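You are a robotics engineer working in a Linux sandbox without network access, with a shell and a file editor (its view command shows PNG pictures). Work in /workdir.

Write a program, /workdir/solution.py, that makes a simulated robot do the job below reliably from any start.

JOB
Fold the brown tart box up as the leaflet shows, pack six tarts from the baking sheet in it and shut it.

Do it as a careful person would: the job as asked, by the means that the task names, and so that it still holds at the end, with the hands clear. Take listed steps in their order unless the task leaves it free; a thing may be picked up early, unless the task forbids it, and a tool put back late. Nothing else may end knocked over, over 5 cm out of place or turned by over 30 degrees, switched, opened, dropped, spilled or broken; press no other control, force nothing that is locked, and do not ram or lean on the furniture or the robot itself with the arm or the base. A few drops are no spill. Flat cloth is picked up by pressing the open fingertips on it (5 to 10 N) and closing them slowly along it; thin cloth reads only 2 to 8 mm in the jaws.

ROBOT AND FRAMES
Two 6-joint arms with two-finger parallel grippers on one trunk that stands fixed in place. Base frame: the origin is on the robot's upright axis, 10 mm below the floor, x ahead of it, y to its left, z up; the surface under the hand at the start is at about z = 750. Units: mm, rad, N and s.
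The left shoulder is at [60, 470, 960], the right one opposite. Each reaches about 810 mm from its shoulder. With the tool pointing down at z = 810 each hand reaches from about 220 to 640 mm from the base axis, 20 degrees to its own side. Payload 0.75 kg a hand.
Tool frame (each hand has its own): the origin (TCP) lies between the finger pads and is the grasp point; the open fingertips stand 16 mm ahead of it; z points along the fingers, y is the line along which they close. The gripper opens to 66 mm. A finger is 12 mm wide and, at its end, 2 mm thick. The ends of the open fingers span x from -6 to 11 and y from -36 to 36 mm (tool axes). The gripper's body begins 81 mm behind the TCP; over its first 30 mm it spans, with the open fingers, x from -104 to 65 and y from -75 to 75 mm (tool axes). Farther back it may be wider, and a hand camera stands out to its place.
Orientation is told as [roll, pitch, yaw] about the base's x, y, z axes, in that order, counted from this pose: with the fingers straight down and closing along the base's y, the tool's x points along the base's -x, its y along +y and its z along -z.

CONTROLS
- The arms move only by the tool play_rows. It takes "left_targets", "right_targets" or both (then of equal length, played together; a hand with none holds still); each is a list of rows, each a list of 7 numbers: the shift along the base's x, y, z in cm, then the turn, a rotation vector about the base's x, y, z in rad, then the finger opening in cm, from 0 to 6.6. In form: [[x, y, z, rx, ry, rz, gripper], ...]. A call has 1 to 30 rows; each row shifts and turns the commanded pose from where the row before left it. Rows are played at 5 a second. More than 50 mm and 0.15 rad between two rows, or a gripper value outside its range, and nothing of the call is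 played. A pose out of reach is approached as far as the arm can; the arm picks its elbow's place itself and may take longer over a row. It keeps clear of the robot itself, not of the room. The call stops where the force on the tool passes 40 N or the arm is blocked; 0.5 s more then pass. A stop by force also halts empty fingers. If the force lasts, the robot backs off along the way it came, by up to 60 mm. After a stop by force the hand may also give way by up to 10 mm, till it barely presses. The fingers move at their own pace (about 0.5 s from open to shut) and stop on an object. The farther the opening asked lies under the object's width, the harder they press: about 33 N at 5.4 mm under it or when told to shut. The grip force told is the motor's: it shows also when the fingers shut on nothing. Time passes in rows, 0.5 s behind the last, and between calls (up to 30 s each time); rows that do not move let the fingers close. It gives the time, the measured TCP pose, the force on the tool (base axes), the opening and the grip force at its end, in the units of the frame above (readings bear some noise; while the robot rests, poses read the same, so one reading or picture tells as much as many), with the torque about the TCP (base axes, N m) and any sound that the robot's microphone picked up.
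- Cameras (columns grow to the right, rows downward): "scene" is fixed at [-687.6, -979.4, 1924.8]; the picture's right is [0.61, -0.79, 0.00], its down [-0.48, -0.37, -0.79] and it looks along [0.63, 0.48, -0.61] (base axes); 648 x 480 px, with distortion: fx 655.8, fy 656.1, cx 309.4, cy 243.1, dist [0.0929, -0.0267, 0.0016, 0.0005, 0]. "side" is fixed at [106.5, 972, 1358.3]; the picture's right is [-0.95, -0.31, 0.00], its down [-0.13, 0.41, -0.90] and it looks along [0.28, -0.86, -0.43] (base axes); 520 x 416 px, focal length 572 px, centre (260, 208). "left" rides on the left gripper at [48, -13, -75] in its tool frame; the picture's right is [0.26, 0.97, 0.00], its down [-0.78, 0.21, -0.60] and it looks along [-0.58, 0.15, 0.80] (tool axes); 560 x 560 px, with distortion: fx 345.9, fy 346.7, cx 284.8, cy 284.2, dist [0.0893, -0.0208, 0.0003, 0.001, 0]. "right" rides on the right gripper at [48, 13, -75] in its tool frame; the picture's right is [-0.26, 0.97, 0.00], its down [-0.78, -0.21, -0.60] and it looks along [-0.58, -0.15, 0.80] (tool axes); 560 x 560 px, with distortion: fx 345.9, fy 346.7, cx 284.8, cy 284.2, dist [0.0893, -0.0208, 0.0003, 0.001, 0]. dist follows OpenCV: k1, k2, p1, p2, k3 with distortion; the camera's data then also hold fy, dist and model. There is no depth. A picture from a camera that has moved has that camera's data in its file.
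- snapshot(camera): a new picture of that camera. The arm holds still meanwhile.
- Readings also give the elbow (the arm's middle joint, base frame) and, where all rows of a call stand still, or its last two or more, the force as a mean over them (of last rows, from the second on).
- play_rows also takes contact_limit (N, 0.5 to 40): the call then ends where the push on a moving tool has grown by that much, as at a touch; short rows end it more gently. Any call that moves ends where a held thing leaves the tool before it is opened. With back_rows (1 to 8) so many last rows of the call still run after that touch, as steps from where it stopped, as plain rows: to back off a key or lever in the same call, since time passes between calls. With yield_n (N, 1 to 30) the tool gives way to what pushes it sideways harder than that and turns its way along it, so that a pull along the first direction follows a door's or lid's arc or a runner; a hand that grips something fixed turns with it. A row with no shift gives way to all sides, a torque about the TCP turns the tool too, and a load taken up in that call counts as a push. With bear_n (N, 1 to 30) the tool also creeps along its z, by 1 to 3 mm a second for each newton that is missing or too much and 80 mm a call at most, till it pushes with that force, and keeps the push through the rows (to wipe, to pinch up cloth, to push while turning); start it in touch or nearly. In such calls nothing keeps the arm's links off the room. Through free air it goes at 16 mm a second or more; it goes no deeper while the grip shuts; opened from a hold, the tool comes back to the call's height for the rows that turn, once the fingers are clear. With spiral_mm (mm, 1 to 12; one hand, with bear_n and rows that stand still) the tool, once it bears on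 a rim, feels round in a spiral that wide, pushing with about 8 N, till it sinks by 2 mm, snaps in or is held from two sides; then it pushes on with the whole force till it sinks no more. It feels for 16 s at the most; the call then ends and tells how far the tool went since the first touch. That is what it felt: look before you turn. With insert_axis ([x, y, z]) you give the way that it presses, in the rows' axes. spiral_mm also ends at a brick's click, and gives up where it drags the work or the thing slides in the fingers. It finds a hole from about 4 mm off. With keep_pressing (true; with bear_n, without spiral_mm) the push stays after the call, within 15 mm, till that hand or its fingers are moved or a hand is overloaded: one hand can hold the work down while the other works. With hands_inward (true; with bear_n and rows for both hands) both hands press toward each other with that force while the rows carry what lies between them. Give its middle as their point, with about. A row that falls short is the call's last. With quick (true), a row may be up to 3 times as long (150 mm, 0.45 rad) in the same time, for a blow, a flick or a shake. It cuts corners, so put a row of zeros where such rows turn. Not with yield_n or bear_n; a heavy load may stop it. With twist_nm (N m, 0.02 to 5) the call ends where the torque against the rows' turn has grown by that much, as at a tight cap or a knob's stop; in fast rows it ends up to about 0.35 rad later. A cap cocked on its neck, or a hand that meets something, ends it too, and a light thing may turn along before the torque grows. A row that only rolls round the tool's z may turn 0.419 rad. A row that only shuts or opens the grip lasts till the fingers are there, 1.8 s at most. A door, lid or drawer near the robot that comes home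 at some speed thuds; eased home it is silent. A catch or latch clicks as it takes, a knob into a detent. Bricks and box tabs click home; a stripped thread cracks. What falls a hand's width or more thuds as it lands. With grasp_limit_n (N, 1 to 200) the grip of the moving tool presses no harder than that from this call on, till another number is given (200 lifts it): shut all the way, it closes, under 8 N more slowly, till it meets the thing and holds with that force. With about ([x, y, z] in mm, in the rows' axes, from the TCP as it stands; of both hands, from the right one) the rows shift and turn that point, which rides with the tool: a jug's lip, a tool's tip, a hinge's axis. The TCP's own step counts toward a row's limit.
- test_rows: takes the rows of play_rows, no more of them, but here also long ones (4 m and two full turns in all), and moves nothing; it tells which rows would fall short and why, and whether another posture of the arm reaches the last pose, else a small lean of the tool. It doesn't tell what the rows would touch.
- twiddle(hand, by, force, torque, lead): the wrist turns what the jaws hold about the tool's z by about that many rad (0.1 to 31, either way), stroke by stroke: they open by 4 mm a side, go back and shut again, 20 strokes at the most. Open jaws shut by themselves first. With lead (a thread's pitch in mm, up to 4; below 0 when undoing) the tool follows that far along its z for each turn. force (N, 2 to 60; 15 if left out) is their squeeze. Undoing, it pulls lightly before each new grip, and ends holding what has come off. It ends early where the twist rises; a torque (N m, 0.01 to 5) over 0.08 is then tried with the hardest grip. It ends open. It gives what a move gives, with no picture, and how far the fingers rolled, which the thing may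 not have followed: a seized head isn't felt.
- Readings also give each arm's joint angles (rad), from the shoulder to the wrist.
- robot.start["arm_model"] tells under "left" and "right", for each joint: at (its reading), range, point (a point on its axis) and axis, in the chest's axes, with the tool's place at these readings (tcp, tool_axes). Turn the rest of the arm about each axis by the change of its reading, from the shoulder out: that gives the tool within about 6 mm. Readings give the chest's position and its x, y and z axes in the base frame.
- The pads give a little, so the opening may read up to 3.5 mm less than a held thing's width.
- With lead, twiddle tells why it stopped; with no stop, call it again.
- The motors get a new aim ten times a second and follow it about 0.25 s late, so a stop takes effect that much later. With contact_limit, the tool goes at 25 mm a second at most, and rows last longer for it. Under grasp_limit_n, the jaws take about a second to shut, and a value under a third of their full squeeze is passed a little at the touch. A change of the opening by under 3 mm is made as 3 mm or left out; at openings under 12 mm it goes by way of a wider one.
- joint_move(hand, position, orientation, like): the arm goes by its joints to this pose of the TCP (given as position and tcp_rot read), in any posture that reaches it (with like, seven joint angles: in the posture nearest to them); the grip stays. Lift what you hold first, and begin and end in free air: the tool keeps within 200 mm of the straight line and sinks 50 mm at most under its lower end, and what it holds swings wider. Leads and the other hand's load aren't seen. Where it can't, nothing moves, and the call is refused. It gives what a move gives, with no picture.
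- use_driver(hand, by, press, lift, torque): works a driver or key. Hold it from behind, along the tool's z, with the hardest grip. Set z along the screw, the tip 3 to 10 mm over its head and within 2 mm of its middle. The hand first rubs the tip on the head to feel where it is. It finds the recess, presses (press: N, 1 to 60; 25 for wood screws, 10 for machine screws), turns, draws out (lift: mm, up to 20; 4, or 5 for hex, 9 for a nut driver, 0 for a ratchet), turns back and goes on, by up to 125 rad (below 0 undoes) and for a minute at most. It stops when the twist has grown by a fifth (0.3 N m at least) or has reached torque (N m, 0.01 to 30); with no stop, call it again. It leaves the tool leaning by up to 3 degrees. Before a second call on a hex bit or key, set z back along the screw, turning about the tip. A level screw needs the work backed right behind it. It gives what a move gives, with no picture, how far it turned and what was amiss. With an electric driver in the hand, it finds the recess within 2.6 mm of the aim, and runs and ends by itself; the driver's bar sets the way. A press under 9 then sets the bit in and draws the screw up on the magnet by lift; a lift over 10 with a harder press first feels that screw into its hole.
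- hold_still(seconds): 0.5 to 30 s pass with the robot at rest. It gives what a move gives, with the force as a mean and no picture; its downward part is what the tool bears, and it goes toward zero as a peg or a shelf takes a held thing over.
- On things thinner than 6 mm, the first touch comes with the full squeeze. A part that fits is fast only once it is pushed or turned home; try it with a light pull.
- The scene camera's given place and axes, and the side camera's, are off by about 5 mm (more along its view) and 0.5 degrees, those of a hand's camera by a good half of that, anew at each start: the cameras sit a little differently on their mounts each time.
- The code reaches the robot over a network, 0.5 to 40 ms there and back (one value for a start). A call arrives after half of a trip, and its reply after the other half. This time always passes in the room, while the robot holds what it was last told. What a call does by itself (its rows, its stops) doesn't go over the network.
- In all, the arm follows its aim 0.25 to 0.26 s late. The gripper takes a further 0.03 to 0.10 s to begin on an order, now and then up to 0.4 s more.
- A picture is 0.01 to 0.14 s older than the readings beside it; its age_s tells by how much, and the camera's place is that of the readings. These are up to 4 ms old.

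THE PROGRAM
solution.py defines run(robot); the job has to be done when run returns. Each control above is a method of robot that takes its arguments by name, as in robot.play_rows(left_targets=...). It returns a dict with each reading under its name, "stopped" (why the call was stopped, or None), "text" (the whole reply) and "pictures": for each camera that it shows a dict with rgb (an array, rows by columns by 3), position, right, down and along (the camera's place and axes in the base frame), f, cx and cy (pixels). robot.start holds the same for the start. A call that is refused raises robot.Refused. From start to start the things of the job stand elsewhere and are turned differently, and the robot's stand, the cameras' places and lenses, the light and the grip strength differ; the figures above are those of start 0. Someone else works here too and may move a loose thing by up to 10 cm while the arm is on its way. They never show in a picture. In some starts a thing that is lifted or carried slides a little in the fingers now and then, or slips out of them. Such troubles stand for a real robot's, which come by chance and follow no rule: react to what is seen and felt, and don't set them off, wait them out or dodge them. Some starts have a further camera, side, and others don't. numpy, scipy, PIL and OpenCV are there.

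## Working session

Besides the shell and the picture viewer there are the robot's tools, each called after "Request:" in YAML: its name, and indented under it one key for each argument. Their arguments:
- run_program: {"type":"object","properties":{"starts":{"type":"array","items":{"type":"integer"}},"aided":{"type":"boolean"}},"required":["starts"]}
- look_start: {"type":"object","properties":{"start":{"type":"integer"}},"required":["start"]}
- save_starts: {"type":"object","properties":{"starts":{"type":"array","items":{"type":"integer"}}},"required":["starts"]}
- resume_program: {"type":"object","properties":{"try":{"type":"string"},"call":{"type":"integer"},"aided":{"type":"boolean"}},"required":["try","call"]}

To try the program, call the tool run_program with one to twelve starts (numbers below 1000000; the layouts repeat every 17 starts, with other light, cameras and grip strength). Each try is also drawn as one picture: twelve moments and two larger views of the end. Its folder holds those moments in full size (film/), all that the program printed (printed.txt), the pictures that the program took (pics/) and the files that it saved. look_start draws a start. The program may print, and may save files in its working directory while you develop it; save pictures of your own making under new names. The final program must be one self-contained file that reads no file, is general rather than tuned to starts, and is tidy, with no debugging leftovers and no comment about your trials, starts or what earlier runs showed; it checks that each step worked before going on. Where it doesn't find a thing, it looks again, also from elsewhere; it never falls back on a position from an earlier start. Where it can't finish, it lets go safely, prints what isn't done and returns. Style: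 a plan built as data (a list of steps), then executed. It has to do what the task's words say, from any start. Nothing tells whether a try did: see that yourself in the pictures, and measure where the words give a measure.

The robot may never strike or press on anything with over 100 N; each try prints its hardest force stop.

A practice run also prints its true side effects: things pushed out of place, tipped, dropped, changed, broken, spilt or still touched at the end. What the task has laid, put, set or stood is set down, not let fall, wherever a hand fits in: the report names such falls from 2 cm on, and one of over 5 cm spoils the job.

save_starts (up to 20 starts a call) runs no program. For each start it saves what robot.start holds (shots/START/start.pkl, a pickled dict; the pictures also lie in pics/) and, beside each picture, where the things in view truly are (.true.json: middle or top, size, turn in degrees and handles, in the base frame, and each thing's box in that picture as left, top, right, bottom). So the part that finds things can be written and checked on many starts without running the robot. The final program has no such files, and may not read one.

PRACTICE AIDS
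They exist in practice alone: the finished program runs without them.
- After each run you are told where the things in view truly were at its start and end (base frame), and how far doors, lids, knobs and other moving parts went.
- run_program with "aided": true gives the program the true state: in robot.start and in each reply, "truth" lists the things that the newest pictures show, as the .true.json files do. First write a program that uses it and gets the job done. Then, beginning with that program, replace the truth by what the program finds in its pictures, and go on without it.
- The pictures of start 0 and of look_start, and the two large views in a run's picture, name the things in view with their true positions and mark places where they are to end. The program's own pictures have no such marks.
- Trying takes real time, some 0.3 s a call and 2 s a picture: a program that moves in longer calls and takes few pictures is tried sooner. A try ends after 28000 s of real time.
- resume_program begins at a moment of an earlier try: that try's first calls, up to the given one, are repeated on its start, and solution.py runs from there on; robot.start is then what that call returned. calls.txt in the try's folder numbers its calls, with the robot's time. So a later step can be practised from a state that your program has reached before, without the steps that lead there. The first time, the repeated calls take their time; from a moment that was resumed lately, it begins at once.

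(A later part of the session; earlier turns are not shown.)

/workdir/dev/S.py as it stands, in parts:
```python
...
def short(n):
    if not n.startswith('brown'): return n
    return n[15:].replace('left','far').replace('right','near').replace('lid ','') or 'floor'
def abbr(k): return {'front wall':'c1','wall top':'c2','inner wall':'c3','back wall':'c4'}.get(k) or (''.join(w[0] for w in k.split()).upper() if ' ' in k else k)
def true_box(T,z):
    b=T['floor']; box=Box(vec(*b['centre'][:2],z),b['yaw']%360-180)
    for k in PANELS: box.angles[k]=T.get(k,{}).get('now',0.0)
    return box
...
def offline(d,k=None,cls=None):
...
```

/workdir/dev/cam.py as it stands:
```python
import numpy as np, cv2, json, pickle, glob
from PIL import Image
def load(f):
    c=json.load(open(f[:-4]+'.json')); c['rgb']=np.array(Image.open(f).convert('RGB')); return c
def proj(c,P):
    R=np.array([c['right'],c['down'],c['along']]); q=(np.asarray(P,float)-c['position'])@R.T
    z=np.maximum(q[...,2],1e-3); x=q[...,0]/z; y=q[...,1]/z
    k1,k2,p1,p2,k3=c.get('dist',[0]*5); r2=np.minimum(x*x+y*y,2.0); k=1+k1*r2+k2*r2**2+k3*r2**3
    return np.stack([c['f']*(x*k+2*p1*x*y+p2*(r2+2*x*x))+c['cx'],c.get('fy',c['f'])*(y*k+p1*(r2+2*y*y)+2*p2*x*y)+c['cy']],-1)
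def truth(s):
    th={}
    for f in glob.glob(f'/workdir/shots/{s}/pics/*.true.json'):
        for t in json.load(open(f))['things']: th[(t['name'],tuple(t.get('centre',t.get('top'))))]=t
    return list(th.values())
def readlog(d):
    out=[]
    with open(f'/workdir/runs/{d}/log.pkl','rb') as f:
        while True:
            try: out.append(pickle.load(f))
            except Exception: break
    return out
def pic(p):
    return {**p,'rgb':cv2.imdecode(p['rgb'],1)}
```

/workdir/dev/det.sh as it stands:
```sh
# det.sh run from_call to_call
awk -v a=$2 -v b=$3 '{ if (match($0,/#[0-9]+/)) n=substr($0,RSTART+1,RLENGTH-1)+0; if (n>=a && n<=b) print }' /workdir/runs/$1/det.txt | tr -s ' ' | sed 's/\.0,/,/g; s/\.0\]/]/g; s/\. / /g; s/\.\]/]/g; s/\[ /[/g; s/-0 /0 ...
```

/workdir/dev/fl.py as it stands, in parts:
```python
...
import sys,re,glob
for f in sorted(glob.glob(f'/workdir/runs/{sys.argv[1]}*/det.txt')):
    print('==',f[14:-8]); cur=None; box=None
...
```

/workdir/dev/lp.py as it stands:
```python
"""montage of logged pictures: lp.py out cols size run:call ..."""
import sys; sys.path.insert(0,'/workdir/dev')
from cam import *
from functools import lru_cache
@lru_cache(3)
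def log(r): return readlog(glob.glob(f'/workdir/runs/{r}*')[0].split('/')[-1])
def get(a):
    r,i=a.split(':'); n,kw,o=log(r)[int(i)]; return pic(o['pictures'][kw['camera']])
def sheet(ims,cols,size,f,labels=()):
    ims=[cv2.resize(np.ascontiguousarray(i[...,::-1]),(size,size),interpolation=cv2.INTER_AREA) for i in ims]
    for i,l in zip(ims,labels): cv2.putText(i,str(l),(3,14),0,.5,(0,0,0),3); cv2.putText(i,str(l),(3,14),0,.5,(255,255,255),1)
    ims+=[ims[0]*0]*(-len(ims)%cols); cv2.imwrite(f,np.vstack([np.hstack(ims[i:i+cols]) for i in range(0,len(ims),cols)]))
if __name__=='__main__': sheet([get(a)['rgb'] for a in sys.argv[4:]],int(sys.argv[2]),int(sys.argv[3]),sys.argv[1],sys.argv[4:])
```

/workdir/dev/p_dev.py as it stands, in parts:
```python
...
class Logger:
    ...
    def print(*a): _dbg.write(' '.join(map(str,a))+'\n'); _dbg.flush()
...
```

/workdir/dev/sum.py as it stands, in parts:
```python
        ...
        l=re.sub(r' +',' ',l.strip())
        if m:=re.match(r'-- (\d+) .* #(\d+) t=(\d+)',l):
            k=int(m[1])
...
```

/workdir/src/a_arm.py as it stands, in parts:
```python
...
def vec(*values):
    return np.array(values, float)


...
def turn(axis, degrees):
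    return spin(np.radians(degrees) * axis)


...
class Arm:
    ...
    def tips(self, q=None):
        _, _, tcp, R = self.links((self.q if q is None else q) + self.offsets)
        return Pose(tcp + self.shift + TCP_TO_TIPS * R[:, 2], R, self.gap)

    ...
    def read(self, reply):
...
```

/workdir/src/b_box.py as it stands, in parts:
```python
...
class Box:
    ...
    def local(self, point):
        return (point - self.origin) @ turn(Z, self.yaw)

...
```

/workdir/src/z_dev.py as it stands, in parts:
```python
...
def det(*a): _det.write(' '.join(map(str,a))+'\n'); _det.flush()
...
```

```bash
cd /workdir && sh dev/det.sh 069_start17 704 760; echo; sh dev/det.sh 069_start28 728 775
```

```text
#704 look [418 -250] -16 584/598 off [4 2] -1 c1=44(44) c2=30(22) c3=61(69)
 #707 l0 [-97 201 194] e [0 0 0] F [-7 5 2] g 0/0 19 
 #708 r1 [8 97 85] e [-4 0 1] F [-6 -8 1] g 66/65 0 
 glance [-0.2 1.1] -0.1 114/120 off [3 3] -1
 #711 r2 [9 97 21] e [-3 0 1] F [1 1 3] g 66/65 0 
 #712 r3 [10 89 2] e [-2 1 1] F [-2 -3 10] g 66/65 0 
 #713 r4 [10 90 3] e [-2 3 1] F [2 6 16] g 61/61 1 
 #714 r5 [8 80 11] e [-4 1 0] F [5 12 19] g 48/47 0 FS=84 FFE=86 c1=70 NFE=88 box=(413,-254,-15)
 #715 r6 [6 75 22] e [-6 -1 -2] F [1 10 26] g 53/57 0 FFE=89 c1=85 NFE=89 box=(413,-255,-15)
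 #716 l7 [-76 70 76] e [-4 -1 -3] F [-3 3 2] g 0/0 19 
 #717 l8 [-73 68 58] e [-1 -3 4] F [-5 3 20] g 0/0 19 c1=84 c2=33 c3=84
 #718 r9 [9 75 24] e [-3 -1 0] F [-4 -4 12] g 55/57 0 
 #719 r10 [10 18 161] e [-2 2 0] F [-1 1 -5] g 66/66 0 c2=34
 #720 r11 [59 81 117] e [-3 1 0] F [-9 -9 -1] g 49/50 0 
 glance [1 -1.1] 0.5 107/144 off [4 6] -0
 #723 r12 [59 78 52] e [-3 5 10] F [8 8 6] g 32/32 0 FS=85 c3=88 box=(414,-254,-14)
 #724 l13 [-122 221 143] e [0 0 -1] F [7 -5 -4] g 0/0 19 c2=33 c3=90 box=(413,-253,-15)
 #725 r14 [61 70 40] e [-1 2 6] F [9 8 2] g 29/29 0 FS=87 c1=87 c3=105
 #726 r15 [62 70 29] e [0 1 4] F [10 9 -1] g 29/32 2 FS=88 FFE=90 c1=89 c2=34 c3=116 NFE=90 box=(414,-252,-15)
 #727 r16 [61 74 21] e [-1 2 4] F [2 1 6] g 29/29 2 c1=90 c2=36 c3=121 box=(414,-250,-14)
 #728 r17 [61 76 20] e [-1 2 4] F [-6 -7 4] g 26/25 2 c2=38 c3=123 box=(415,-249,-14)
#729 TEXT stopped in row 1 (right hand): the held thing left the tool; the commanded pose is now the measured one
 #730 r18 [60 79 14] e [-2 2 -1] F [-3 -3 5] g 20/20 3 c2=48 c3=122 box=(414,-249,-14)
 #731 r19 [61 78 12] e [-1 -1 -2] F [-8 -8 4] g 12/12 10 c1=91 c2=54 c3=123 box=(414,-251,-15)
 #732 r20 [61 78 12] e [-1 -1 -2] F [-6 -5 4] g 10/0 25 c2=58 c3=121 box=(414,-251,-15,1)
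 #734 r21 [61 79 12] e [-1 -1 -2] F [-3 -2 2] g 15/17 3 c1=90 c2=52 box=(415,-249,-15)
 #735 r22 [62 78 12] e [0 -1 -2] F [5 5 0] g 12/0 7 c2=55 c3=122 box=(415,-250,-15)
 #736 l23 [-54 69 74] e [1 -2 2] F [-6 4 4] g 0/0 19 c2=59 c3=120 box=(413,-252,-14)
 #737 l24 [-56 69 56] e [-1 -2 2] F [5 -6 24] g 0/0 19 c2=64 c3=116 box=(413,-252,-15)
 #739 r25 [60 78 11] e [-2 -2 -2] F [4 3 0] g 17/17 1 c2=70 c3=106
 #740 r26 [61 77 11] e [-1 -3 -3] F [1 1 0] g 14/0 7 box=(413,-251,-15)
 #741 r27 [60 78 11] e [-2 -2 -2] F [-1 1 0] g 17/17 0 c3=109 box=(412,-251,-15)
 #742 l28 [-58 70 61] e [-3 -1 -3] F [8 -7 -7] g 0/0 19 c2=60 c3=112 box=(413,-250,-14)
 #743 l29 [-122 221 142] e [0 0 -2] F [8 -5 -4] g 0/0 19 c3=114 box=(412,-251,-14)
 #744 r30 [62 78 50] e [0 -2 -2] F [-9 -8 2] g 50/50 0 FFE=88 c1=73 c2=42 c3=77 NFE=88 box=(415,-247,-14)
 #745 r31 [60 78 134] e [-2 -3 -3] F [2 2 -5] g 66/66 0 FS=86 FFE=84 c1=52 c2=39 c3=73 NFE=86 box=(414,-250,-14)
#754 look [418 -248] -14 584/652 off [4 3] 0 c1=54(52) c2=45(39) c3=66(73)
 #756 l0 [-96 199 194] e [1 -2 0] F [-7 4 2] g 0/0 19 
 #757 r1 [11 89 89] e [-1 0 -1] F [-6 -9 1] g 66/66 0 
 glance [-0.5 -2.3] 0.1 122/146 off [3 0] -0
 #760 r2 [12 89 23] e [0 1 0] F [0 1 3] g 66/66 0 

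 #728 r1 [11 90 85] e [-1 -1 -3] F [-5 -7 2] g 66/66 0 
 glance [-1.6 2 ] 0.0 146/150 off [-2 1] -0
 #731 r2 [9 90 19] e [-3 -1 -4] F [0 0 3] g 66/66 0 
 #732 r3 [11 83 1] e [-1 -2 0] F [-1 -2 16] g 59/59 0 
 #733 r4 [11 83 1] e [-1 -2 0] F [1 5 30] g 59/59 0 
 #734 r5 [11 80 5] e [-1 -2 0] F [2 6 21] g 52/53 0 c1=58 FFE=88
 #735 r6 [11 79 10] e [-1 -2 0] F [4 8 18] g 52/53 0 c1=69 NFE=87
 #736 r7 [10 76 19] e [-2 -3 -1] F [-1 4 22] g 54/57 0 c1=82 NFE=88 FFE=89
 #737 r8 [10 73 23] e [-2 -3 -2] F [0 6 26] g 55/58 0 c1=87 NFE=89
 #738 l9 [-73 69 77] e [-1 -2 -2] F [-3 3 3] g 0/0 18 
 #739 l10 [-73 68 56] e [-1 -3 2] F [-5 4 18] g 0/0 17 c1=85 c2=53 c3=68
 #740 r11 [11 74 24] e [-1 -2 0] F [0 -1 13] g 57/58 0 c2=54
 #741 r12 [11 14 160] e [-1 -1 -1] F [-1 1 -5] g 66/66 0 c2=55
 #742 r13 [60 79 115] e [-2 -1 -2] F [-7 -7 0] g 50/50 0 
 glance [0.5 0.2] -0.2 98/123 off [-1 1] -1
 #745 r14 [60 71 41] e [-2 -2 -1] F [2 2 5] g 32/32 0 c1=86 c2=54 c3=78 box=(368,-267,-14,1)
 #746 l15 [-120 221 143] e [2 0 -1] F [8 -6 -3] g 0/0 18 c2=52 box=(367,-264,-15)
#747 TEXT stopped in row 3 (right hand): the held thing left the tool; the commanded pose is now the measured one
 #748 r16 [60 71 35] e [-2 2 1] F [-6 -5 6] g 29/29 2 c1=88 c2=51 c3=90 FFE=90 box=(366,-265,-15)
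 #749 r17 [61 70 27] e [-1 1 2] F [5 6 0] g 33/32 2 c2=52 c3=97 box=(367,-265,-15)
 #750 r18 [60 73 18] e [-2 1 1] F [2 2 7] g 27/29 2 c1=90 c2=56 c3=105 NFE=91 NS=87
 #751 r19 [62 75 15] e [0 1 -1] F [-4 -3 3] g 24/25 3 c2=54 c3=112 NFE=90 NS=88 box=(368,-266,-14)
 #752 r20 [62 76 13] e [0 -1 -2] F [-5 -4 4] g 18/20 3 c3=117 box=(368,-267,-14)
#753 TEXT stopped in row 2 (right hand): the held thing left the tool; the commanded pose is now the measured one
 #754 r21 [61 77 11] e [-1 -2 -2] F [9 8 -4] g 13/12 3 c2=58 c3=120 box=(367,-268,-14)
 #755 r22 [60 76 13] e [-2 -3 0] F [-1 0 0] g 10/0 24 c2=59 c3=121 box=(366,-269,-14,1)
 #757 r23 [59 78 13] e [-3 -2 -1] F [4 4 -2] g 16/17 3 c2=53 c3=120 box=(367,-266,-14)
 #758 r24 [59 78 13] e [-3 -2 -1] F [3 3 0] g 12/0 6 c2=56 c3=122 box=(366,-267,-14)
 #759 l25 [-57 71 69] e [-2 0 -3] F [-6 5 5] g 0/0 18 c2=60 c3=120 box=(365,-267,-14)
 #760 l26 [-57 68 56] e [-2 -3 2] F [4 -5 24] g 0/0 18 c3=119
 #762 r27 [59 79 13] e [-3 -1 -1] F [5 5 -2] g 17/17 0 c2=70 c3=109 box=(363,-265,-15)
 #763 r28 [60 78 13] e [-2 -1 -1] F [2 3 0] g 12/0 8 c2=69 box=(364,-265,-15)
#764 TEXT heard: click, click
 #764 r29 [60 79 13] e [-2 -1 0] F [2 3 -3] g 17/17 0 c2=80 c3=99 NS=89 box=(363,-265,-15)
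 #765 l30 [-60 71 59] e [-5 0 -5] F [9 -10 -6] g 0/0 18 box=(362,-262,-15)
 #766 l31 [-123 220 142] e [-1 -1 -2] F [6 -6 -4] g 0/0 17 
 #767 r32 [61 80 50] e [-1 0 -2] F [-8 -7 1] g 50/50 0 box=(362,-265,-16)
 #768 r33 [62 80 134] e [0 0 -4] F [0 0 -5] g 66/66 0 
```

```bash
cd /workdir; cat dev/v.py | head -40; cat dev/S.py; ls runs | cut -c1-3 | uniq | tr '\n' ' '
```

```text
"""v.py run state call...: pictures with the fitted (from truth) outline: green agrees, red not"""
from S import *
import S
def views_at(d,k,calls):
    m=offline(d,k); T=dict(m.S['truth']); V={}; L=readlog(d); n0=0 if L[0][2]['clock']<1 else pickle.load(open(sorted(glob.glob(f'/workdir/runs/{d}/first.pkl'))[0],'rb'))['n']
    if not n0: T={}
    for i,(n,kw,o) in enumerate(L,n0):
        for t in o.get('truth',[]): T[short(t['name'])]=t
        if n!='snapshot':
            for a in m.arms.values(): a.read(o)
        elif calls is None or i in calls: a=m.arms[kw['camera']]; v=V[i]=View(pic(o['pictures'][a.name]),a); v.T=dict(T); v.truth=o.get('truth',[])
    return m,V
def marks(v,box,tol=2):
    im=np.ascontiguousarray(v.lens['rgb']).copy(); e=v.edges(box,tol+1)
    for p,g,t in zip(v.project(e.points),e.agreeing(tol),e.trust): cv2.circle(im,tuple((p*16).astype(int)),20,((0,255,0) if t==1 else (0,255,255)) if g else ((255,0,0) if t==1 else (0,0,255)),-1,cv2.LINE_AA,4)
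    return im
if __name__=='__main__':
    ims=[];lab=[]
    for arg in sys.argv[1:]:
        d,c=arg.split(':'); m,V=views_at(d,1,list(map(int,c.split(','))))
        for i,v in V.items():
            B=true_box(v.T,m.room.level); f=fit_box(B,[v],{k:4 for k in CREASES if abs(B.angles[k])>5},20); print(i,B.local(f.origin)[:2].round(1),round(f.yaw-B.yaw,1),np.round(agreement(f,[v])),v.q); ims.append(marks(v,f)); lab.append(i)
    sheet(ims,min(3,len(ims)),560,'/tmp/m.jpg',lab)
"""loads src/*.py into this module for offline tests"""
import sys,glob,time; sys.path.insert(0,'/workdir/dev')
for _f in sorted(glob.glob('/workdir/src/[a-y]_*.py')): exec(compile(open(_f).read(),_f,'exec'))
from lp import *
np.set_printoptions(precision=2,suppress=True,linewidth=200)
def short(n):
    if not n.startswith('brown'): return n
    return n[15:].replace('left','far').replace('right','near').replace('lid ','') or 'floor'
def abbr(k): return {'front wall':'c1','wall top':'c2','inner wall':'c3','back wall':'c4'}.get(k) or (''.join(w[0] for w in k.split()).upper() if ' ' in k else k)
def true_box(T,z):
    b=T['floor']; box=Box(vec(*b['centre'][:2],z),b['yaw']%360-180)
    for k in PANELS: box.angles[k]=T.get(k,{}).get('now',0.0)
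    return box
def draw(v,box,reach=2.5):
    im=np.ascontiguousarray(v.lens['rgb']).copy(); im[v.hidden>0]=im[v.hidden>0]*.7+(0,0,70)
    for c in box.corners().values():
        P=np.concatenate([np.linspace(a,b,8) for a,b in zip(c,np.roll(c,-1,0))]); cv2.polylines(im,[(v.project(P)*16).astype(np.int32)],True,(255,0,255),1,cv2.LINE_AA,4)
    return im
def views_of(d,upto=None):
    L=readlog(d); st=L[0][2]; arms={h:Arm(h) for h in HANDS}; V=[]; T={}
    for h,a in arms.items(): a.read(st); a.find_mount(st['pictures'][h])
    for i,(n,kw,o) in enumerate(L[:upto]):
        for t in o.get('truth',[]): T[short(t['name'])]=t
        if n!='snapshot':
            for a in arms.values(): a.read(o)
        elif i>4 and kw['camera'] in HANDS: a=arms[kw['camera']]; v=View(pic(o['pictures'][a.name]),a); v.i=i; v.T=dict(T); v.truth=o.get('truth',[]); V.append(v)
    return arms,V
def surveyed(d):
    """arms, views, box of a run's survey (cached calibration)"""
    arms,V=views_of(d,75); V=V[:27]; f=f'/tmp/cal_{d}.pkl'
    try: E,o,y=pickle.load(open(f,'rb')); box=Box(o,y)
    except Exception:
        T=V[0].T; box=true_box(T,T['floor']['foot_top_z'][0]); S_=[]
        for v in V:
            if g:=sight_blank(v,box): S_.append(g); box,m=calibrate(arms,box,S_)
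        for r in (12,4): box,m=calibrate(arms,box,[g for v in V if (g:=sight_blank(v,box,r))])
        E={h:a.errors for h,a in arms.items()}; pickle.dump((E,box.origin,box.yaw),open(f,'wb'))
    for h in HANDS: arms[h].errors[:]=E[h]
    for v in V: v.eye,v.axes=v.arm.camera(v.q)
    return arms,V,box
SURVEYS=['057_start6']+[f'058_start{s}' for s in (2,4,8,9,10,13,15,16)]
def dbg(*a): print(*a)
class FakeRobot:
    def __init__(s,d): s.start={'text':'',**readlog(d)[0][2]}; s.n=0; s.truth={}
    def snapshot(s,camera): return {'pictures':{camera:pic(s.start['pictures'][camera])}}
    def joint_move(s,**k): return s.start
def offline(d,k=None,cls=None):
    m=(cls or Packer)(FakeRobot(d))
    if k is None:
        arms,V,m.box=surveyed(d); m.room=Room(m.box.origin[2]); _,m.room.from_leaflet,m.room.from_sheet,m.room.from_edge=pickle.load(open(f'/tmp/room_{d}.pkl','rb'))
        for h in HANDS: m.arms[h].errors[:]=arms[h].errors
    else:
        S=pickle.load(open(f'/workdir/runs/{d}/state{k}.pkl','rb')); m.S=S
        m.box=Box(*S['box']); m.room=Room(S['room']['level']); vars(m.room).update({a:np.float32(b) if a[:4]=='from' else b for a,b in S['room'].items()})
        for h,a in m.arms.items(): a.errors[:],a.lag,a.lag_covariance=S['arms'][h]
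    for a in m.arms.values(): a.q=a.solve(Pose(vec(300,-400*a.side,m.room.level+260),tool(20*a.side),66),USUAL_POSTURE)
    return m
002 003 004 005 006 007 008 009 010 011 012 013 014 015 016 017 018 019 020 021 022 023 024 025 026 027 028 029 030 031 032 033 034 035 036 037 038 039 040 041 042 043 044 045 046 047 048 049 050 051 052 053 054 055 056 057 058 059 060 061 062 063 064 065 066 067 068 069 
```

```bash
cd /workdir && for f in $(grep -l "heard: click" runs/*/det.txt); do echo $f; grep -B3 -A1 "heard: click" $f | tr -s ' ' | sed 's/\.0,/,/g; s/\. / /g; s/\.\]/]/g; s/\[ /[/g; s/ box=.*//' | grep -v "held thing" | cut -c1-130 | head -5; done
```

```text
runs/065_start1/det.txt
 #672 r20 [68 78 21] e [6 -2 8] F [-6 -5 15] g 21/0 28 c2=85 c3=77
 #674 r21 [67 80 21] e [5 0 8] F [-1 -2 13] g 19/17 13 c2=79 c3=88
 #675 r22 [67 81 20] e [5 1 7] F [2 1 11] g 10/0 30 c2=74 c3=106
#677 TEXT heard: click, click
 #677 r23 [65 82 14] e [3 2 1] F [-3 -2 2] g 17/17 0 c2=81 c3=98
runs/066_start13/det.txt
 glance [-1.8 1.4] -0.3 113/125 off [3 1] 0
 #1058 r4 [99 -205 22] e [-3 -3 -2] F [-7 -1 4] g 40/40 0 
 #1059 r5 [102 -205 21] e [-1 -3 -3] F [-0 -1 4] g 2/0 12 
#1060 TEXT heard: click, click
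 #1060 r6 [104 -113 123] e [2 -11 -0] F [-8 -11 2] g 2/0 12 lid=14 FW=89
runs/066_start5/det.txt
 #813 r17 [63 74 18] e [1 -3 4] F [-7 -5 15] g 23/20 18 c1=90 c2=83 c3=81
 #814 r18 [64 76 18] e [2 -3 4] F [-7 -5 13] g 14/12 14 c2=69 c3=105 NFE=91 NS=89
 #815 r19 [63 78 17] e [1 -2 4] F [-7 -5 12] g 10/0 33 c2=72 c3=108 NFE=90
#817 TEXT heard: click, click
 #817 r20 [61 78 12] e [-1 -2 -2] F [-5 -2 2] g 17/17 0 c2=81 c3=98
runs/067_start7/det.txt
 #844 l26 [-61 76 39] e [-1 -1 -2] F [2 -6 21] g 26/22 9 c2=61 c3=118
 #845 r27 [60 82 15] e [-2 3 2] F [6 7 -2] g 18/17 0 c2=79 c3=100 FS=89
 #846 r28 [60 82 16] e [-2 2 2] F [3 4 -0] g 11/0 27 c2=73 c3=107
#848 TEXT heard: click, click
 #848 r29 [60 82 16] e [-2 2 2] F [3 2 0] g 17/17 0 c2=82 c3=97
runs/068_start8/det.txt
 #769 r24 [67 79 16] e [5 -1 3] F [-7 -4 5] g 10/0 21 c3=111 c2=69
 #770 l25 [-63 79 56] e [-3 2 -0] F [-4 9 4] g 22/22 0 c3=110 c2=70
 #771 l26 [-64 81 33] e [-4 5 -8] F [2 -5 18] g 27/22 10 c3=105 c2=75
#772 TEXT heard: click, click
 #772 r27 [65 81 16] e [3 1 2] F [-0 2 2] g 20/17 11 c3=95 c2=86
runs/069_start23/det.txt
 #1233 r24 [61 80 14] e [-1 0 0] F [2 4 1] g 11/0 6 c2=60 c3=120
 #1234 l25 [-53 72 69] e [2 1 -3] F [-6 5 4] g 0/0 20 c3=119
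 #1235 l26 [-54 70 54] e [1 -1 0] F [2 -4 25] g 0/0 20 c2=71 c3=109
#1237 TEXT heard: click, click
 #1237 r27 [60 80 14] e [-2 0 -0] F [5 7 -2] g 17/17 0 c2=81 c3=98 FS=89
runs/069_start28/det.txt
 #760 l26 [-57 68 56] e [-2 -3 2] F [4 -5 24] g 0/0 18 c3=119
 #762 r27 [59 79 13] e [-3 -1 -1] F [5 5 -2] g 17/17 0 c2=70 c3=109
 #763 r28 [60 78 13] e [-2 -1 -1] F [2 3 0] g 12/0 8 c2=69
#764 TEXT heard: click, click
 #764 r29 [60 79 13] e [-2 -1 -0] F [2 3 -3] g 17/17 0 c2=80 c3=99 NS=89
```

```bash
cd /workdir && sh dev/det.sh 069_start18 709 722; echo; sh dev/det.sh 069_start21 1129 1140; echo;  sh dev/det.sh 069_start27 929 939; echo; sh dev/det.sh 069_start20 980 987; echo; sh dev/det.sh 069_start23 975 984
```

```text
 #709 r5 [12 81 17] e [0 4 1] F [2 11 21] g 39/38 5 c1=92 c2=29 FFE=101 FS=82 NS=90 NFE=119 box=(366,-258,-15)
 #710 l6 [-73 70 80] e [-1 -1 1] F [-6 5 4] g 0/0 26 
 #711 l7 [-72 68 58] e [0 -3 4] F [-4 6 19] g 0/0 27 c2=32 c3=67 FFE=100 NFE=122
 #712 r8 [11 81 17] e [-1 5 1] F [4 8 7] g 38/38 2 c2=33 NFE=118
 #713 r9 [13 29 162] e [1 1 -2] F [-1 1 -6] g 66/66 0 c1=91 FFE=97 NFE=109
 #714 r10 [62 79 116] e [0 -1 -2] F [-7 -8 0] g 50/50 0 NFE=108 box=(366,-259,-15)
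 glance [2.2 -1.3] 0.3 94/138 off [3 5] 0
 #717 r11 [63 79 49] e [1 6 8] F [2 5 18] g 32/32 1 c1=90 c2=31 c3=92 FFE=91 FS=83 NFE=90 box=(369,-258,-13)
#718 TEXT stopped in row 14 (left hand): the force on the tool passed its limit at 40 N (the readings are from after the stop); the commande
 !! back off: Stopped('stopped in row 14 (left hand): the force on the tool passed its limit at 40 N (the readings are from after the stop); the comma

 #1129 r3 [11 90 1] e [-1 -1 0] F [-2 -2 16] g 65/66 0 
 #1130 r4 [11 89 1] e [-1 -1 0] F [1 7 22] g 61/62 0 box=(316,-224,-19)
 #1131 r5 [10 79 11] e [-2 -1 -1] F [1 9 16] g 45/46 0 c1=80 FFE=87 NFE=88 FS=78 NS=82 box=(316,-225,-19)
 #1132 r6 [10 76 22] e [-2 -2 -2] F [0 7 27] g 53/55 0 c1=88 FFE=92 NFE=89 FS=79
 #1133 l7 [-72 72 78] e [0 1 -1] F [-6 5 4] g 0/0 22 
 #1134 l8 [-71 69 58] e [1 -2 4] F [-3 2 18] g 0/0 21 c3=67 c1=89 FFE=94 NFE=91 FS=80
 #1135 r9 [10 76 22] e [-2 -2 -2] F [0 -7 16] g 55/55 0 c3=69 c2=31 FS=81
#1136 TEXT stopped in row 10 (right hand): the force on the tool passed its limit at 49 N (the readings are from after the stop); the command
 !! back off: Stopped('stopped in row 10 (right hand): the force on the tool passed its limit at 49 N (the readings are from after the stop); the comm
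#1137 TEXT stopped in row 5 (right hand): the force on the tool passed its limit at 40 N (the readings are from after the stop); the commande

 #929 l7 [-71 69 58] e [1 -2 4] F [0 2 17] g 0/0 22 c2=39 FS=81 NS=88
 #930 r8 [10 80 18] e [-2 3 2] F [1 4 10] g 39/38 3 c2=42 c3=50 FS=82 NFE=111
 #931 r9 [12 28 163] e [0 -1 -1] F [0 1 -4] g 66/66 0 c1=85 c2=53 c3=56 FFE=89 FS=84 NFE=89 NS=89
 #932 r10 [62 79 116] e [0 -2 -1] F [-6 -8 -1] g 50/50 0 c2=54
 glance [0.9 -1.6] 0.2 88/123 off [-3 1] -0
 #935 r11 [63 74 44] e [1 1 3] F [1 0 8] g 32/32 0 c1=86 c2=55 c3=72 FS=85 box=(365,-283,-14,1)
#936 TEXT stopped in row 11 (left hand): the force on the tool passed its limit at 40 N (the readings are from after the stop); the commande
 !! back off: Stopped('stopped in row 11 (left hand): the force on the tool passed its limit at 40 N (the readings are from after the stop); the comma

 #980 r6 [12 82 15] e [0 1 1] F [2 6 19] g 54/56 0 c1=72 FFE=88 box=(346,-251,-17)
 #981 r7 [12 77 24] e [0 1 0] F [0 8 24] g 55/58 0 c1=84 NFE=89 FFE=89
 #982 l8 [-74 70 82] e [-2 -1 3] F [-4 5 4] g 0/0 23 
 #983 l9 [-74 70 55] e [-2 -1 1] F [-3 2 15] g 0/0 24 c2=55 c1=83 c3=73
 #984 r10 [13 76 25] e [1 0 1] F [-1 -2 15] g 56/58 0 c2=56
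#985 TEXT stopped in row 16 (right hand): the force on the tool passed its limit at 40 N (the readings are from after the stop); the command
 !! back off: Stopped('stopped in row 16 (right hand): the force on the tool passed its limit at 40 N (the readings are from after the stop); the comm

 #975 r4 [11 97 1] e [-1 2 0] F [0 5 14] g 64/62 3 
 #976 r5 [8 78 16] e [-4 -2 -2] F [1 8 19] g 38/40 0 FFE=89 c1=86 c2=24 c3=62 FS=80 NFE=89 box=(343,-278,-18)
 #977 l6 [-72 73 77] e [0 2 -2] F [0 1 3] g 0/0 20 
 #978 l7 [-77 81 26] e [-5 10 -28] F [-2 1 3] g 0/0 20 
 !! back off: Stopped('the hand is held up')
```

```bash
cd /workdir && cat dev/lp.py; ls dev; sh dev/det.sh 069_start18 699 709
```

```text
"""montage of logged pictures: lp.py out cols size run:call ..."""
import sys; sys.path.insert(0,'/workdir/dev')
from cam import *
from functools import lru_cache
@lru_cache(3)
def log(r): return readlog(glob.glob(f'/workdir/runs/{r}*')[0].split('/')[-1])
def get(a):
    r,i=a.split(':'); n,kw,o=log(r)[int(i)]; return pic(o['pictures'][kw['camera']])
def sheet(ims,cols,size,f,labels=()):
    ims=[cv2.resize(np.ascontiguousarray(i[...,::-1]),(size,size),interpolation=cv2.INTER_AREA) for i in ims]
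    for i,l in zip(ims,labels): cv2.putText(i,str(l),(3,14),0,.5,(0,0,0),3); cv2.putText(i,str(l),(3,14),0,.5,(255,255,255),1)
    ims+=[ims[0]*0]*(-len(ims)%cols); cv2.imwrite(f,np.vstack([np.hstack(ims[i:i+cols]) for i in range(0,len(ims),cols)]))
if __name__=='__main__': sheet([get(a)['rgb'] for a in sys.argv[4:]],int(sys.argv[2]),int(sys.argv[3]),sys.argv[1],sys.argv[4:])
S.py
V.npy
ba.py
cal.py
cam.py
det.sh
dry.py
e1.py
e10.py
e11.py
e12.py
e13.py
e14.py
e2.py
e3.py
e4.py
e5.py
e6.py
e7.py
e8.py
e9.py
ed.py
fit0.py
fits12.pkl
fits13.pkl
fits5.pkl
fits7.pkl
fl.py
half.json
hinges.py
kfit.py
kfit2.py
kin.py
last.sh
lib.py
lib0.py
lib1.py
lib2.py
lp.py
mk.sh
mk2.sh
mkcal.py
mont.py
mosaic.npy
mosaic.py
p_arm.py
p_box.py
p_dev.py
p_fold.py
plot.py
r1.py
r2.py
r3.py
r4.py
r5.py
sfit.py
sfit2.py
sum.py
t1.py
t2.py
t3.py
t4.py
t5.py
t6.py
t7.py
t8.py
t9.py
tips.py
top.py
v.py
x1.py
x10.py
x11.py
x12.py
x13.py
x14.py
x15.py
x16.py
x17.py
x18.py
x2.py
x3.py
x4.py
x5.py
x6.py
x7.py
x8.py
x9.py
y1.py
y1t.py
y2.py
#699 look [368 -254] -15 650/756 off [1 2] 0 c1=36(37) c2=23(18) c3=65(70) NBE=90(82)
 #702 l0 [-97 199 195] e [0 -2 1] F [-6 6 1] g 0/0 26 
 #703 r1 [14 102 77] e [2 0 -1] F [-4 -8 2] g 66/66 0 
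 glance [0.1 1.2] -0.0 116/126 off [1 3] -0
 #706 r2 [14 101 15] e [2 -1 -2] F [2 2 4] g 66/66 0 
 #707 r3 [13 95 2] e [1 1 1] F [-2 -3 17] g 65/66 0 
 #708 r4 [13 96 2] e [1 3 1] F [2 9 20] g 62/62 0 
 #709 r5 [12 81 17] e [0 4 1] F [2 11 21] g 39/38 5 c1=92 c2=29 FFE=101 FS=82 NS=90 NFE=119 box=(366,-258,-15)
```

```bash
cd /workdir/dev && cat > st.py <<'E'
"""st.py run:from-to ...: both hands' tips in the true box frame after each call"""
from S import *
np.set_printoptions(precision=0)
for arg in sys.argv[1:]:
    d,c=arg.split(':'); a_,b_=map(int,c.split('-')); m=offline(d,1); T={}; old={}
    for i,(n,kw,o) in enumerate(readlog(d)):
        for t in o.get('truth',[]): T[short(t['name'])]=t
        if a_<=i<=b_ and n!='snapshot':
            for a in m.arms.values(): a.read(o)
            B=true_box(T,m.room.level)
            if i==a_: B0=B
            now={abbr(k):round(v) for k,v in B.angles.items() if v}
            print(i,n[:4],list(o.get('pictures',{})),*[f"{a.name[0]}{B0.local(a.tips().p)} F{a.force@turn(Z,B0.yaw)} g{a.gap:.1f}" for a in m.arms.values() if a.tips().p[2]<m.room.level+200],'box',B0.local(vec(*T['floor']['centre'])),T['floor']['tilt'],*[f'{k}={v}' for k,v in now.items() if old.get(k)!=v and v]); old=now
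E
python3 st.py 069_start18:717-721 069_start21:1135-1139 069_start27:935-938 069_start20:984-987 | tr -s ' ' | sed 's/\. / /g; s/\.\]/]/g; s/\[ /[/g'
```

```text
717 play [] l[-70 76 58] F[-2 3 18] g0.0 r[66 80 49] F[3 5 18] g32.4 box [0 0 -0] 0 c1=90 c2=31 c3=92 FS=83 FFE=91 FBE=83 NS=90 NFE=90 NBE=82
718 play [] l[-80 164 84] F[-7 8 2] g0.0 r[42 99 45] F[-3 -2 3] g33.0 box [-61 68 16] 8 c1=89 c2=25 c3=110 FS=84 FFE=90
719 play [] l[-79 163 85] F[-6 6 3] g0.0 r[52 95 187] F[0 1 -6] g40.8 box [-54 50 18] 7 c1=68 c2=22 c3=88 FFE=86 NFE=88
720 play [] l[-90 194 186] F[0 -2 -6] g8.1 r[53 95 189] F[3 3 -4] g40.8 box [-49 96 97] 22 c1=61 c2=21 c3=89 FS=85 FFE=85
721 join [] l[-92 198 180] F[-2 2 -4] g8.1 r[53 95 189] F[2 4 -4] g40.8 box [-51 99 94] 22
1135 play [] l[-64 75 58] F[-3 3 16] g0.0 r[17 82 22] F[-0 -7 16] g54.7 box [0 0 -1] 0 c1=89 c2=31 c3=69 FS=81 FFE=94 FBE=82 NS=82 NFE=91 NBE=81
1136 play [] l[-64 69 68] F[0 0 3] g0.0 r[28 61 81] F[2 3 -2] g65.9 box [4 -22 50] 26 c1=84 c2=46 c3=65 FS=84 FFE=89 NS=92 NFE=90
1137 play [] l[-63 63 82] F[3 -4 -2] g0.0 r[29 54 101] F[-3 -4 3] g65.5 box [3 -25 24] 9 c1=72 c2=36 c3=68 FFE=86 NS=88 NFE=88
1138 play [] l[-77 104 145] F[17 -16 -24] g8.3 r[28 59 104] F[-1 -1 2] g65.9 box [-22 30 54] 18 c1=65 c3=74 FS=83 NS=90
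1139 play [] l[-76 100 188] F[0 -1 -6] g7.9 r[27 27 189] F[1 2 -5] g65.5 box [-15 30 86] 29 c1=54 c2=33 c3=72 FFE=82 NS=87 NFE=85
935 play [] l[-75 73 54] F[-2 1 14] g0.0 r[60 71 44] F[1 0 8] g32.2 box [0 0 3] 1 c1=86 c2=55 c3=72 FS=85 FFE=89 FBE=80 NS=89 NFE=89 NBE=80
936 play [] l[-79 136 57] F[-6 7 2] g0.0 r[51 78 42] F[-2 -3 3] g31.9 box [-42 41 3] 1 c1=87 c2=48 c3=88 FS=86
937 play [] l[-79 134 58] F[-5 6 2] g0.0 r[58 78 189] F[-0 0 -5] g39.8 box [-41 29 3] 1 c1=72 c2=47 c3=65 FFE=87 NFE=88
938 play [] l[-91 163 184] F[0 -3 -9] g8.2 r[59 78 191] F[1 -0 -2] g39.8 box [-35 79 95] 27 c1=57 c2=46 FS=85 FFE=84 NS=88 NFE=87
984 play [] l[-77 67 55] F[-2 3 16] g0.0 r[10 73 25] F[-1 -2 15] g56.5 box [0 0 3] 0 c1=83 c2=56 c3=73 FS=88 FFE=89 FBE=80 NS=90 NFE=89 NBE=85
985 play [] l[-94 53 59] F[1 -2 -2] g0.0 r[13 13 109] F[0 -0 4] g65.5 box [-1 -56 3] 0 c1=52 c2=40 c3=58 FS=89 FFE=86 NS=91 NFE=88
986 play [] l[-95 52 60] F[2 -1 -3] g0.0 r[11 -20 185] F[1 2 -5] g65.5 box [-1 -56 3] 0
987 play [] l[-107 85 193] F[1 -2 -5] g8.0 r[11 -21 185] F[1 1 -6] g65.5 box [-1 -56 3] 0
```

```bash
cd /workdir && cat > dev/fs.py <<'E'
"""fs.py NNN: force stops with the move before"""
import sys,glob,re
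for d in sorted(glob.glob(f'/workdir/runs/{sys.argv[1]}*')):
    prev=''; seen={}
    for l in open(d+'/det.txt'):
        l=re.sub(r'\s+',' ',l.strip()).replace('. ',' ').replace('.]',']').replace('[ ','[').replace('-0 ','0 ')
        if m:=re.match(r'-- (\d+)',l): k=m[1]
        elif 'passed its limit' in l or 'blocked' in l:
            key=(k,prev.split()[1]); seen[key]=seen.get(key,0)+1
            if seen[key]==1 and k not in sys.argv[2:]: print(d[23:],'s'+k,re.sub(r' box=\S+','',prev)[:90],'->',*re.findall(r'row \d+|\d+ N',l)[:2])
        elif re.match(r'#\d+ [lr]\d',l): prev=l
E
python3 dev/fs.py 069 14; grep -n "def finger" -A14 src/c_see.py; cat dev/fl.py
```

```text
17 s2 #220 r6 [-122 43 2] e [-3 3 1] F [-12 -8 30] g 57/54 7 NS=2 -> row 7 40 N
18 s1 #122 r9 [110 -3 26] e [0 -3 -1] F [-7 -8 18] g 64/66 0 -> row 9 40 N
18 s1 #200 r10 [63 0 13] e [1 0 3] F [2 -7 30] g 30/27 9 FFE=-30 FS=150 FBE=-30 -> row 4 47 N
18 s3 #341 r9 [81 48 4] e [-3 7 1] F [-12 -3 32] g 6/6 12 FFE=140 FS=75 -> row 2 47 N
19 s2 #201 r3 [-121 40 6] e [-2 0 1] F [0 -3 -1] g 66/66 0 FFE=-28 -> row 7 40 N
19 s2 #263 r5 [-119 36 5] e [0 -4 5] F [-8 -8 36] g 66/65 0 FFE=-17 -> row 2 40 N
20 s2 #200 r5 [-118 39 5] e [1 -1 5] F [-6 -8 33] g 66/65 0 -> row 2 41 N
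20 s2 #215 r3 [-119 39 7] e [0 -1 2] F [-1 -3 -1] g 66/66 0 FS=88 -> row 7 40 N
22 s1 #218 r10 [86 -4 9] e [2 -4 1] F [10 4 28] g 12/9 11 FFE=-12 FS=141 FBE=-12 -> row 2 41 N
23 s1 #202 r9 [110 -3 25] e [0 -3 -2] F [-4 -6 11] g 64/66 0 -> row 9 40 N
23 s2 #476 r12 [-82 40 9] e [-5 0 0] F [-11 -4 33] g 14/14 8 NS=145 NFE=-22 -> row 1 44 N
24 s1 #207 r4 [110 -3 21] e [-1 -3 -1] F [7 -1 22] g 52/45 5 FS=65 -> row 2 41 N
26 s2 #233 r3 [-119 40 8] e [0 0 2] F [0 0 -1] g 66/66 0 -> row 7 40 N
26 s2 #416 r2 [-118 42 4] e [-1 2 3] F [-10 -9 22] g 66/66 0 -> row 6 43 N
26 s7 #621 r4 [0 142 24] e [0 0 2] F [3 8 24] g 56/47 6 c2=46 c3=14 -> row 2 51 N
27 s2 #338 r5 [-119 40 4] e [0 0 4] F [-9 -7 31] g 66/64 0 -> row 5 41 N
27 s10 #724 r10 [-2 103 13] e [-2 -1 -1] F [6 10 27] g 32/34 0 c2=63 c3=81 FFE=78 -> row 4 46 N
28 s2 #213 r5 [-122 39 2] e [-3 -1 2] F [-8 -7 34] g 66/65 1 -> row 2 41 N
5:def finger(gap, side, length=72, step=12):
6-    """Corners of one finger, a wedge, in tool axes from the point between the fingertips."""
7-    return np.array([(x * (6 + 0.33 * s), side * (gap / 2 + y), -s) for s in np.arange(0, length + 1, step)
8-                     for x in (-1, 1) for y in (0.1 * s, 2.5 + 0.38 * s)])
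9-
10-
11-def rim_samples(step=4.0):
12-    """Points along the faces' outlines: the face's number, the point, the outline's direction there."""
13-    samples = []
14-    for number, panel in enumerate(PANELS.values()):
15-        for a, b in zip(np.array(panel.outline), np.roll(panel.outline, -1, 0)):
16-            samples += [(number, *(a + unit(b - a) * d), 0, *unit(b - a), 0)
17-                        for d in np.arange(2.5, np.linalg.norm(b - a) - 2, step)]
18-    samples = np.array(samples)
19-    samples[(samples[:, 2] > 186) & (abs(abs(samples[:, 1]) - TAB_MIDDLE) < TAB_WIDTH / 2), 2] += CARD
"""first lifts (picking): one line each"""
import sys,re,glob
for f in sorted(glob.glob(f'/workdir/runs/{sys.argv[1]}*/det.txt')):
    print('==',f[14:-8]); cur=None; box=None
    for l in open(f):
        l=re.sub(r'\.(?=[ \]])','',re.sub(r' +',' ',l)).replace('[ ','[').replace('-0 ','0 ').replace('-0]','0]')
        if m:=re.match(r' #(\d+) r(\d+) \[(.*?)\] e \[(.*?)\] F \[(.*?)\] g (\d+)/(\d+) (\d+)(.*)',l):
            k=int(m[2])
            if k==0: cur={}
            if cur is not None: cur[k]=m
        elif (m:=re.match(r'#(\d+) look .*? (off \[.*?\])? ?(.*)',l)) and cur and 5 in cur and 2 in cur and 7 in cur and (3 not in cur or cur[3][7]==cur[2][7] and 4 not in cur):
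            r=re.findall(r'(?:FS|NS|FW|NW|flap|c2)=-?\d+(?:\(-?\d+\))?',l)
            print('#'+cur[2][1],*[f"e[{cur[k][4]}]F[{cur[k][5]}]" for k in (2,5)],*[f"e[{cur[k][4]}]g{cur[k][6]}/{cur[k][7]} {cur[k][8]}" for k in (6,7)],r[-1] if r else ''); cur=None
```

```bash
cd /workdir && python3 dev/fl.py 069 | awk '/==/{n=0} {n++; if(n<=9)print}' | cut -c1-125 | head -64
```

```text
== 069_start17
#95 e[2 0 0]F[9 5 -5] e[2 -1 3]F[-1 -4 27] e[5 -1 1]g58/54 12 e[1 -3 -3]g49/49 0 FS=4(4)
#112 e[4 -2 0]F[8 5 -2] e[5 -1 3]F[4 -1 31] e[7 -2 1]g59/53 15 e[3 -4 -2]g49/48 4 FS=24(23)
#201 e[0 4 0]F[-4 -5 3] e[1 4 3]F[-7 -3 30] e[-3 4 1]g57/54 7 e[-2 3 -4]g48/49 0 NS=1(0)
#234 e[1 3 0]F[-5 -5 2] e[1 3 3]F[-7 -4 30] e[-3 3 1]g57/53 10 e[-2 2 -4]g47/48 0 NS=3(0)
#251 e[1 4 1]F[-5 -5 2] e[2 3 3]F[-8 -5 31] e[-1 3 1]g58/53 13 e[0 2 -3]g48/48 0 NS=5(2)
#268 e[0 3 3]F[-4 -6 2] e[1 2 3]F[-8 -4 30] e[-3 2 1]g56/53 7 e[-4 1 -2]g50/47 10 NS=25(24)
#454 e[-3 3 1]F[10 15 -4] e[-2 3 3]F[2 7 28] e[-2 5 2]g59/57 6 e[-5 -1 -3]g49/53 0 c2=6(7)
#630 e[-1 3 0]F[8 7 -4] e[0 3 3]F[1 6 29] e[-1 4 1]g62/61 0 e[-3 1 -1]g59/58 0 c2=45(22)
== 069_start18
#97 e[2 -2 1]F[10 6 -2] e[2 -2 3]F[7 1 30] e[6 -2 1]g56/54 9 e[0 -4 -4]g48/49 0 FS=6(6)
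#116 e[4 -2 0]F[10 6 -3] e[4 -2 3]F[8 1 26] e[7 -2 1]g56/53 10 e[-1 -5 -4]g45/47 0 FS=16(16)
#229 e[2 3 1]F[-5 -4 2] e[2 3 2]F[-10 -5 33] e[0 3 0]g58/54 13 e[1 2 -5]g46/49 0 NS=4(4)
#246 e[1 2 0]F[-5 -5 3] e[2 2 2]F[-10 -4 32] e[-1 2 0]g58/53 13 e[-1 1 -3]g49/48 5 NS=22(24)
#449 e[-3 2 0]F[11 16 -5] e[-3 1 2]F[2 7 23] e[-3 3 1]g60/57 10 e[-7 -2 -4]g50/53 0 c2=8(7)
#609 e[1 2 0]F[9 9 -4] e[1 1 2]F[1 6 27] e[1 4 1]g60/60 0 e[-2 1 -3]g53/57 0 c2=37(18)
#626 e[1 2 0]F[10 8 -6] e[1 2 3]F[2 6 24] e[1 3 1]g62/61 0 e[-1 1 -1]g58/57 4 c2=35(18)
== 069_start19
#93 e[3 0 1]F[9 6 -3] e[2 0 3]F[7 2 28] e[4 0 2]g60/54 12 e[0 -2 -2]g50/49 0 FS=-0(0)
#110 e[2 2 1]F[8 5 -4] e[2 2 3]F[6 2 29] e[4 2 2]g60/54 12 e[1 0 -2]g50/49 0 FS=3(4)
#127 e[1 2 1]F[8 5 -2] e[1 2 3]F[5 0 28] e[3 2 2]g58/53 15 e[1 0 -2]g49/48 6 FS=24(24)
== 069_start20
#108 e[3 -3 1]F[8 7 -4] e[2 -2 3]F[4 -1 24] e[5 -3 2]g59/54 11 e[1 -5 -3]g49/49 0 FS=5(6)
#125 e[3 -3 1]F[8 8 -4] e[1 -1 3]F[6 3 29] e[3 -1 1]g58/53 15 e[1 -5 -2]g49/47 7 FS=27(25)
#261 e[-17 0 2]F[-8 -17 17] e[0 1 5]F[-8 -9 33] e[-4 1 2]g56/53 7 e[-7 0 -1]g52/48 11 NS=26(22)
#495 e[-3 5 2]F[7 14 -2] e[-3 4 5]F[2 9 32] e[-4 7 3]g57/56 3 e[-5 0 -1]g50/52 0 c2=7(8)
#671 e[-2 5 2]F[7 10 -3] e[-1 3 4]F[1 6 30] e[-2 5 2]g59/60 1 e[-4 2 0]g56/56 5 c2=48(23)
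== 069_start21
#94 e[3 1 1]F[7 7 -4] e[0 1 2]F[0 -2 27] e[3 0 1]g58/54 12 e[1 -2 -4]g49/49 0 FS=2(0)
#111 e[3 2 1]F[7 7 -5] e[1 1 2]F[1 -1 27] e[4 0 0]g57/54 11 e[1 -2 -4]g49/49 0 FS=5(2)
#128 e[3 2 0]F[6 7 -5] e[2 1 2]F[1 -3 27] e[5 1 0]g58/53 14 e[2 -3 -3]g48/47 6 FS=24(21)
#220 e[-2 0 -2]F[0 6 1] e[-1 1 1]F[-5 -5 29] e[-4 1 0]g60/54 11 e[-1 -2 -6]g50/49 0 NS=-1(0)
#252 e[0 0 0]F[-2 -6 3] e[2 1 1]F[-4 -8 27] e[-1 1 -1]g58/54 14 e[4 -4 -6]g49/49 0 NS=-1(0)
#297 e[0 1 -1]F[-1 -6 2] e[2 1 1]F[-5 -5 28] e[-1 1 -1]g58/54 14 e[4 -4 -5]g50/49 0 NS=-1(0)
#342 e[-1 -1 -1]F[-2 -5 2] e[1 -1 1]F[-4 -3 33] e[-3 -1 -1]g58/54 12 e[0 -3 -6]g48/49 0 NS=-1(0)
#374 e[-1 0 0]F[-1 -5 4] e[1 0 1]F[-4 -4 28] e[-2 0 -1]g59/54 12 e[0 -2 -6]g50/49 0 NS=-0(0)
== 069_start22
#110 e[1 -1 0]F[16 9 -4] e[1 -1 2]F[9 4 26] e[3 -2 1]g59/54 13 e[-1 -4 -3]g50/49 0 FS=-1(0)
#127 e[1 -1 0]F[14 8 -5] e[1 -1 2]F[5 1 23] e[3 -2 1]g59/54 13 e[-2 -5 -4]g49/49 0 FS=-1(0)
#144 e[1 -1 1]F[14 9 -5] e[1 -2 2]F[9 5 23] e[3 -2 1]g58/54 13 e[-2 -5 -4]g50/49 0 FS=0(2)
#161 e[0 -2 1]F[11 9 -5] e[0 -2 2]F[10 4 24] e[2 -3 1]g59/54 13 e[-3 -5 -5]g46/49 0 FS=17(17)
#248 e[-1 0 1]F[-5 -7 1] e[0 -1 3]F[-5 -1 27] e[-3 -1 1]g57/54 7 e[-3 -2 -5]g49/49 0 NS=1(0)
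#265 e[-1 0 1]F[-6 -8 2] e[0 -1 3]F[-7 -6 27] e[-4 -1 0]g57/54 7 e[-3 -2 -4]g49/49 0 NS=1(0)
#282 e[-2 1 1]F[-5 -8 2] e[-1 0 3]F[-6 -3 27] e[-5 0 1]g56/54 7 e[-4 -1 -5]g48/49 0 NS=1(0)
#312 e[-1 2 2]F[-6 -6 2] e[0 0 3]F[-7 -5 25] e[-4 0 0]g56/54 7 e[-3 -1 -5]g48/49 0 NS=1(0)
== 069_start23
#95 e[0 0 -1]F[8 4 -5] e[0 -1 2]F[5 1 29] e[2 -1 0]g59/54 14 e[-4 -4 -3]g50/49 0 FS=1(0)
#127 e[0 -1 0]F[8 5 -4] e[0 -1 2]F[4 0 30] e[2 -1 0]g58/54 14 e[-2 -4 -3]g50/49 0 FS=0(0)
#146 e[0 -1 -1]F[9 6 -4] e[0 -1 2]F[3 0 23] e[3 -1 0]g59/54 13 e[-3 -4 -4]g50/49 0 FS=1(0)
#178 e[1 -1 -1]F[7 5 -5] e[0 -1 2]F[5 1 28] e[2 -1 0]g59/54 13 e[-2 -3 -4]g49/49 0 FS=3(3)
#197 e[1 0 -1]F[7 6 -4] e[1 -1 2]F[5 0 30] e[4 -1 0]g58/53 13 e[-2 -5 -5]g45/48 0 FS=13(13)
#297 e[-7 0 -1]F[-4 -6 2] e[0 -1 2]F[-7 -8 32] e[-4 -1 0]g56/54 6 e[-4 -2 -5]g48/49 0 NS=1(0)
#328 e[-3 0 0]F[-3 -6 2] e[-3 1 3]F[-7 -6 30] e[-7 1 0]g57/54 7 e[-6 0 -5]g48/49 0 NS=1(0)
#358 e[-7 2 0]F[-6 -6 4] e[-1 1 2]F[-9 -9 33] e[-5 0 0]g57/54 8 e[-6 0 -5]g49/49 0 NS=1(0)
== 069_start24
#107 e[1 0 1]F[10 4 -5] e[0 0 2]F[4 1 27] e[2 0 1]g58/54 9 e[-3 -3 -4]g49/49 0 FS=1(0)
#124 e[2 -1 2]F[10 4 -4] e[-1 -1 2]F[4 1 26] e[2 -1 0]g57/54 7 e[-2 -3 -4]g49/49 0 FS=1(0)
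#141 e[1 1 2]F[10 5 -5] e[-1 -1 2]F[4 0 23] e[2 -1 0]g58/54 9 e[-4 -3 -4]g49/49 0 FS=1(0)
#158 e[0 1 1]F[9 4 -4] e[-1 0 2]F[5 0 25] e[1 0 0]g58/54 10 e[-5 -3 -4]g49/49 0 FS=2(1)
#175 e[0 0 1]F[8 4 -5] e[-1 -1 2]F[6 0 23] e[2 -1 0]g56/54 6 e[-5 -4 -5]g47/49 0 FS=13(12)
#260 e[1 2 0]F[-4 -4 2] e[2 0 1]F[-9 -4 30] e[-2 0 0]g56/54 6 e[-1 0 -5]g48/49 0 NS=2(0)
#290 e[1 2 0]F[-4 -6 2] e[2 1 2]F[-7 -4 27] e[-2 1 0]g56/54 7 e[-2 0 -5]g48/49 0 NS=5(2)
#320 e[4 3 1]F[-5 -5 3] e[5 2 2]F[-8 -4 31] e[1 1 -1]g56/53 6 e[0 0 -3]g51/48 9 NS=25(24)
== 069_start25
```

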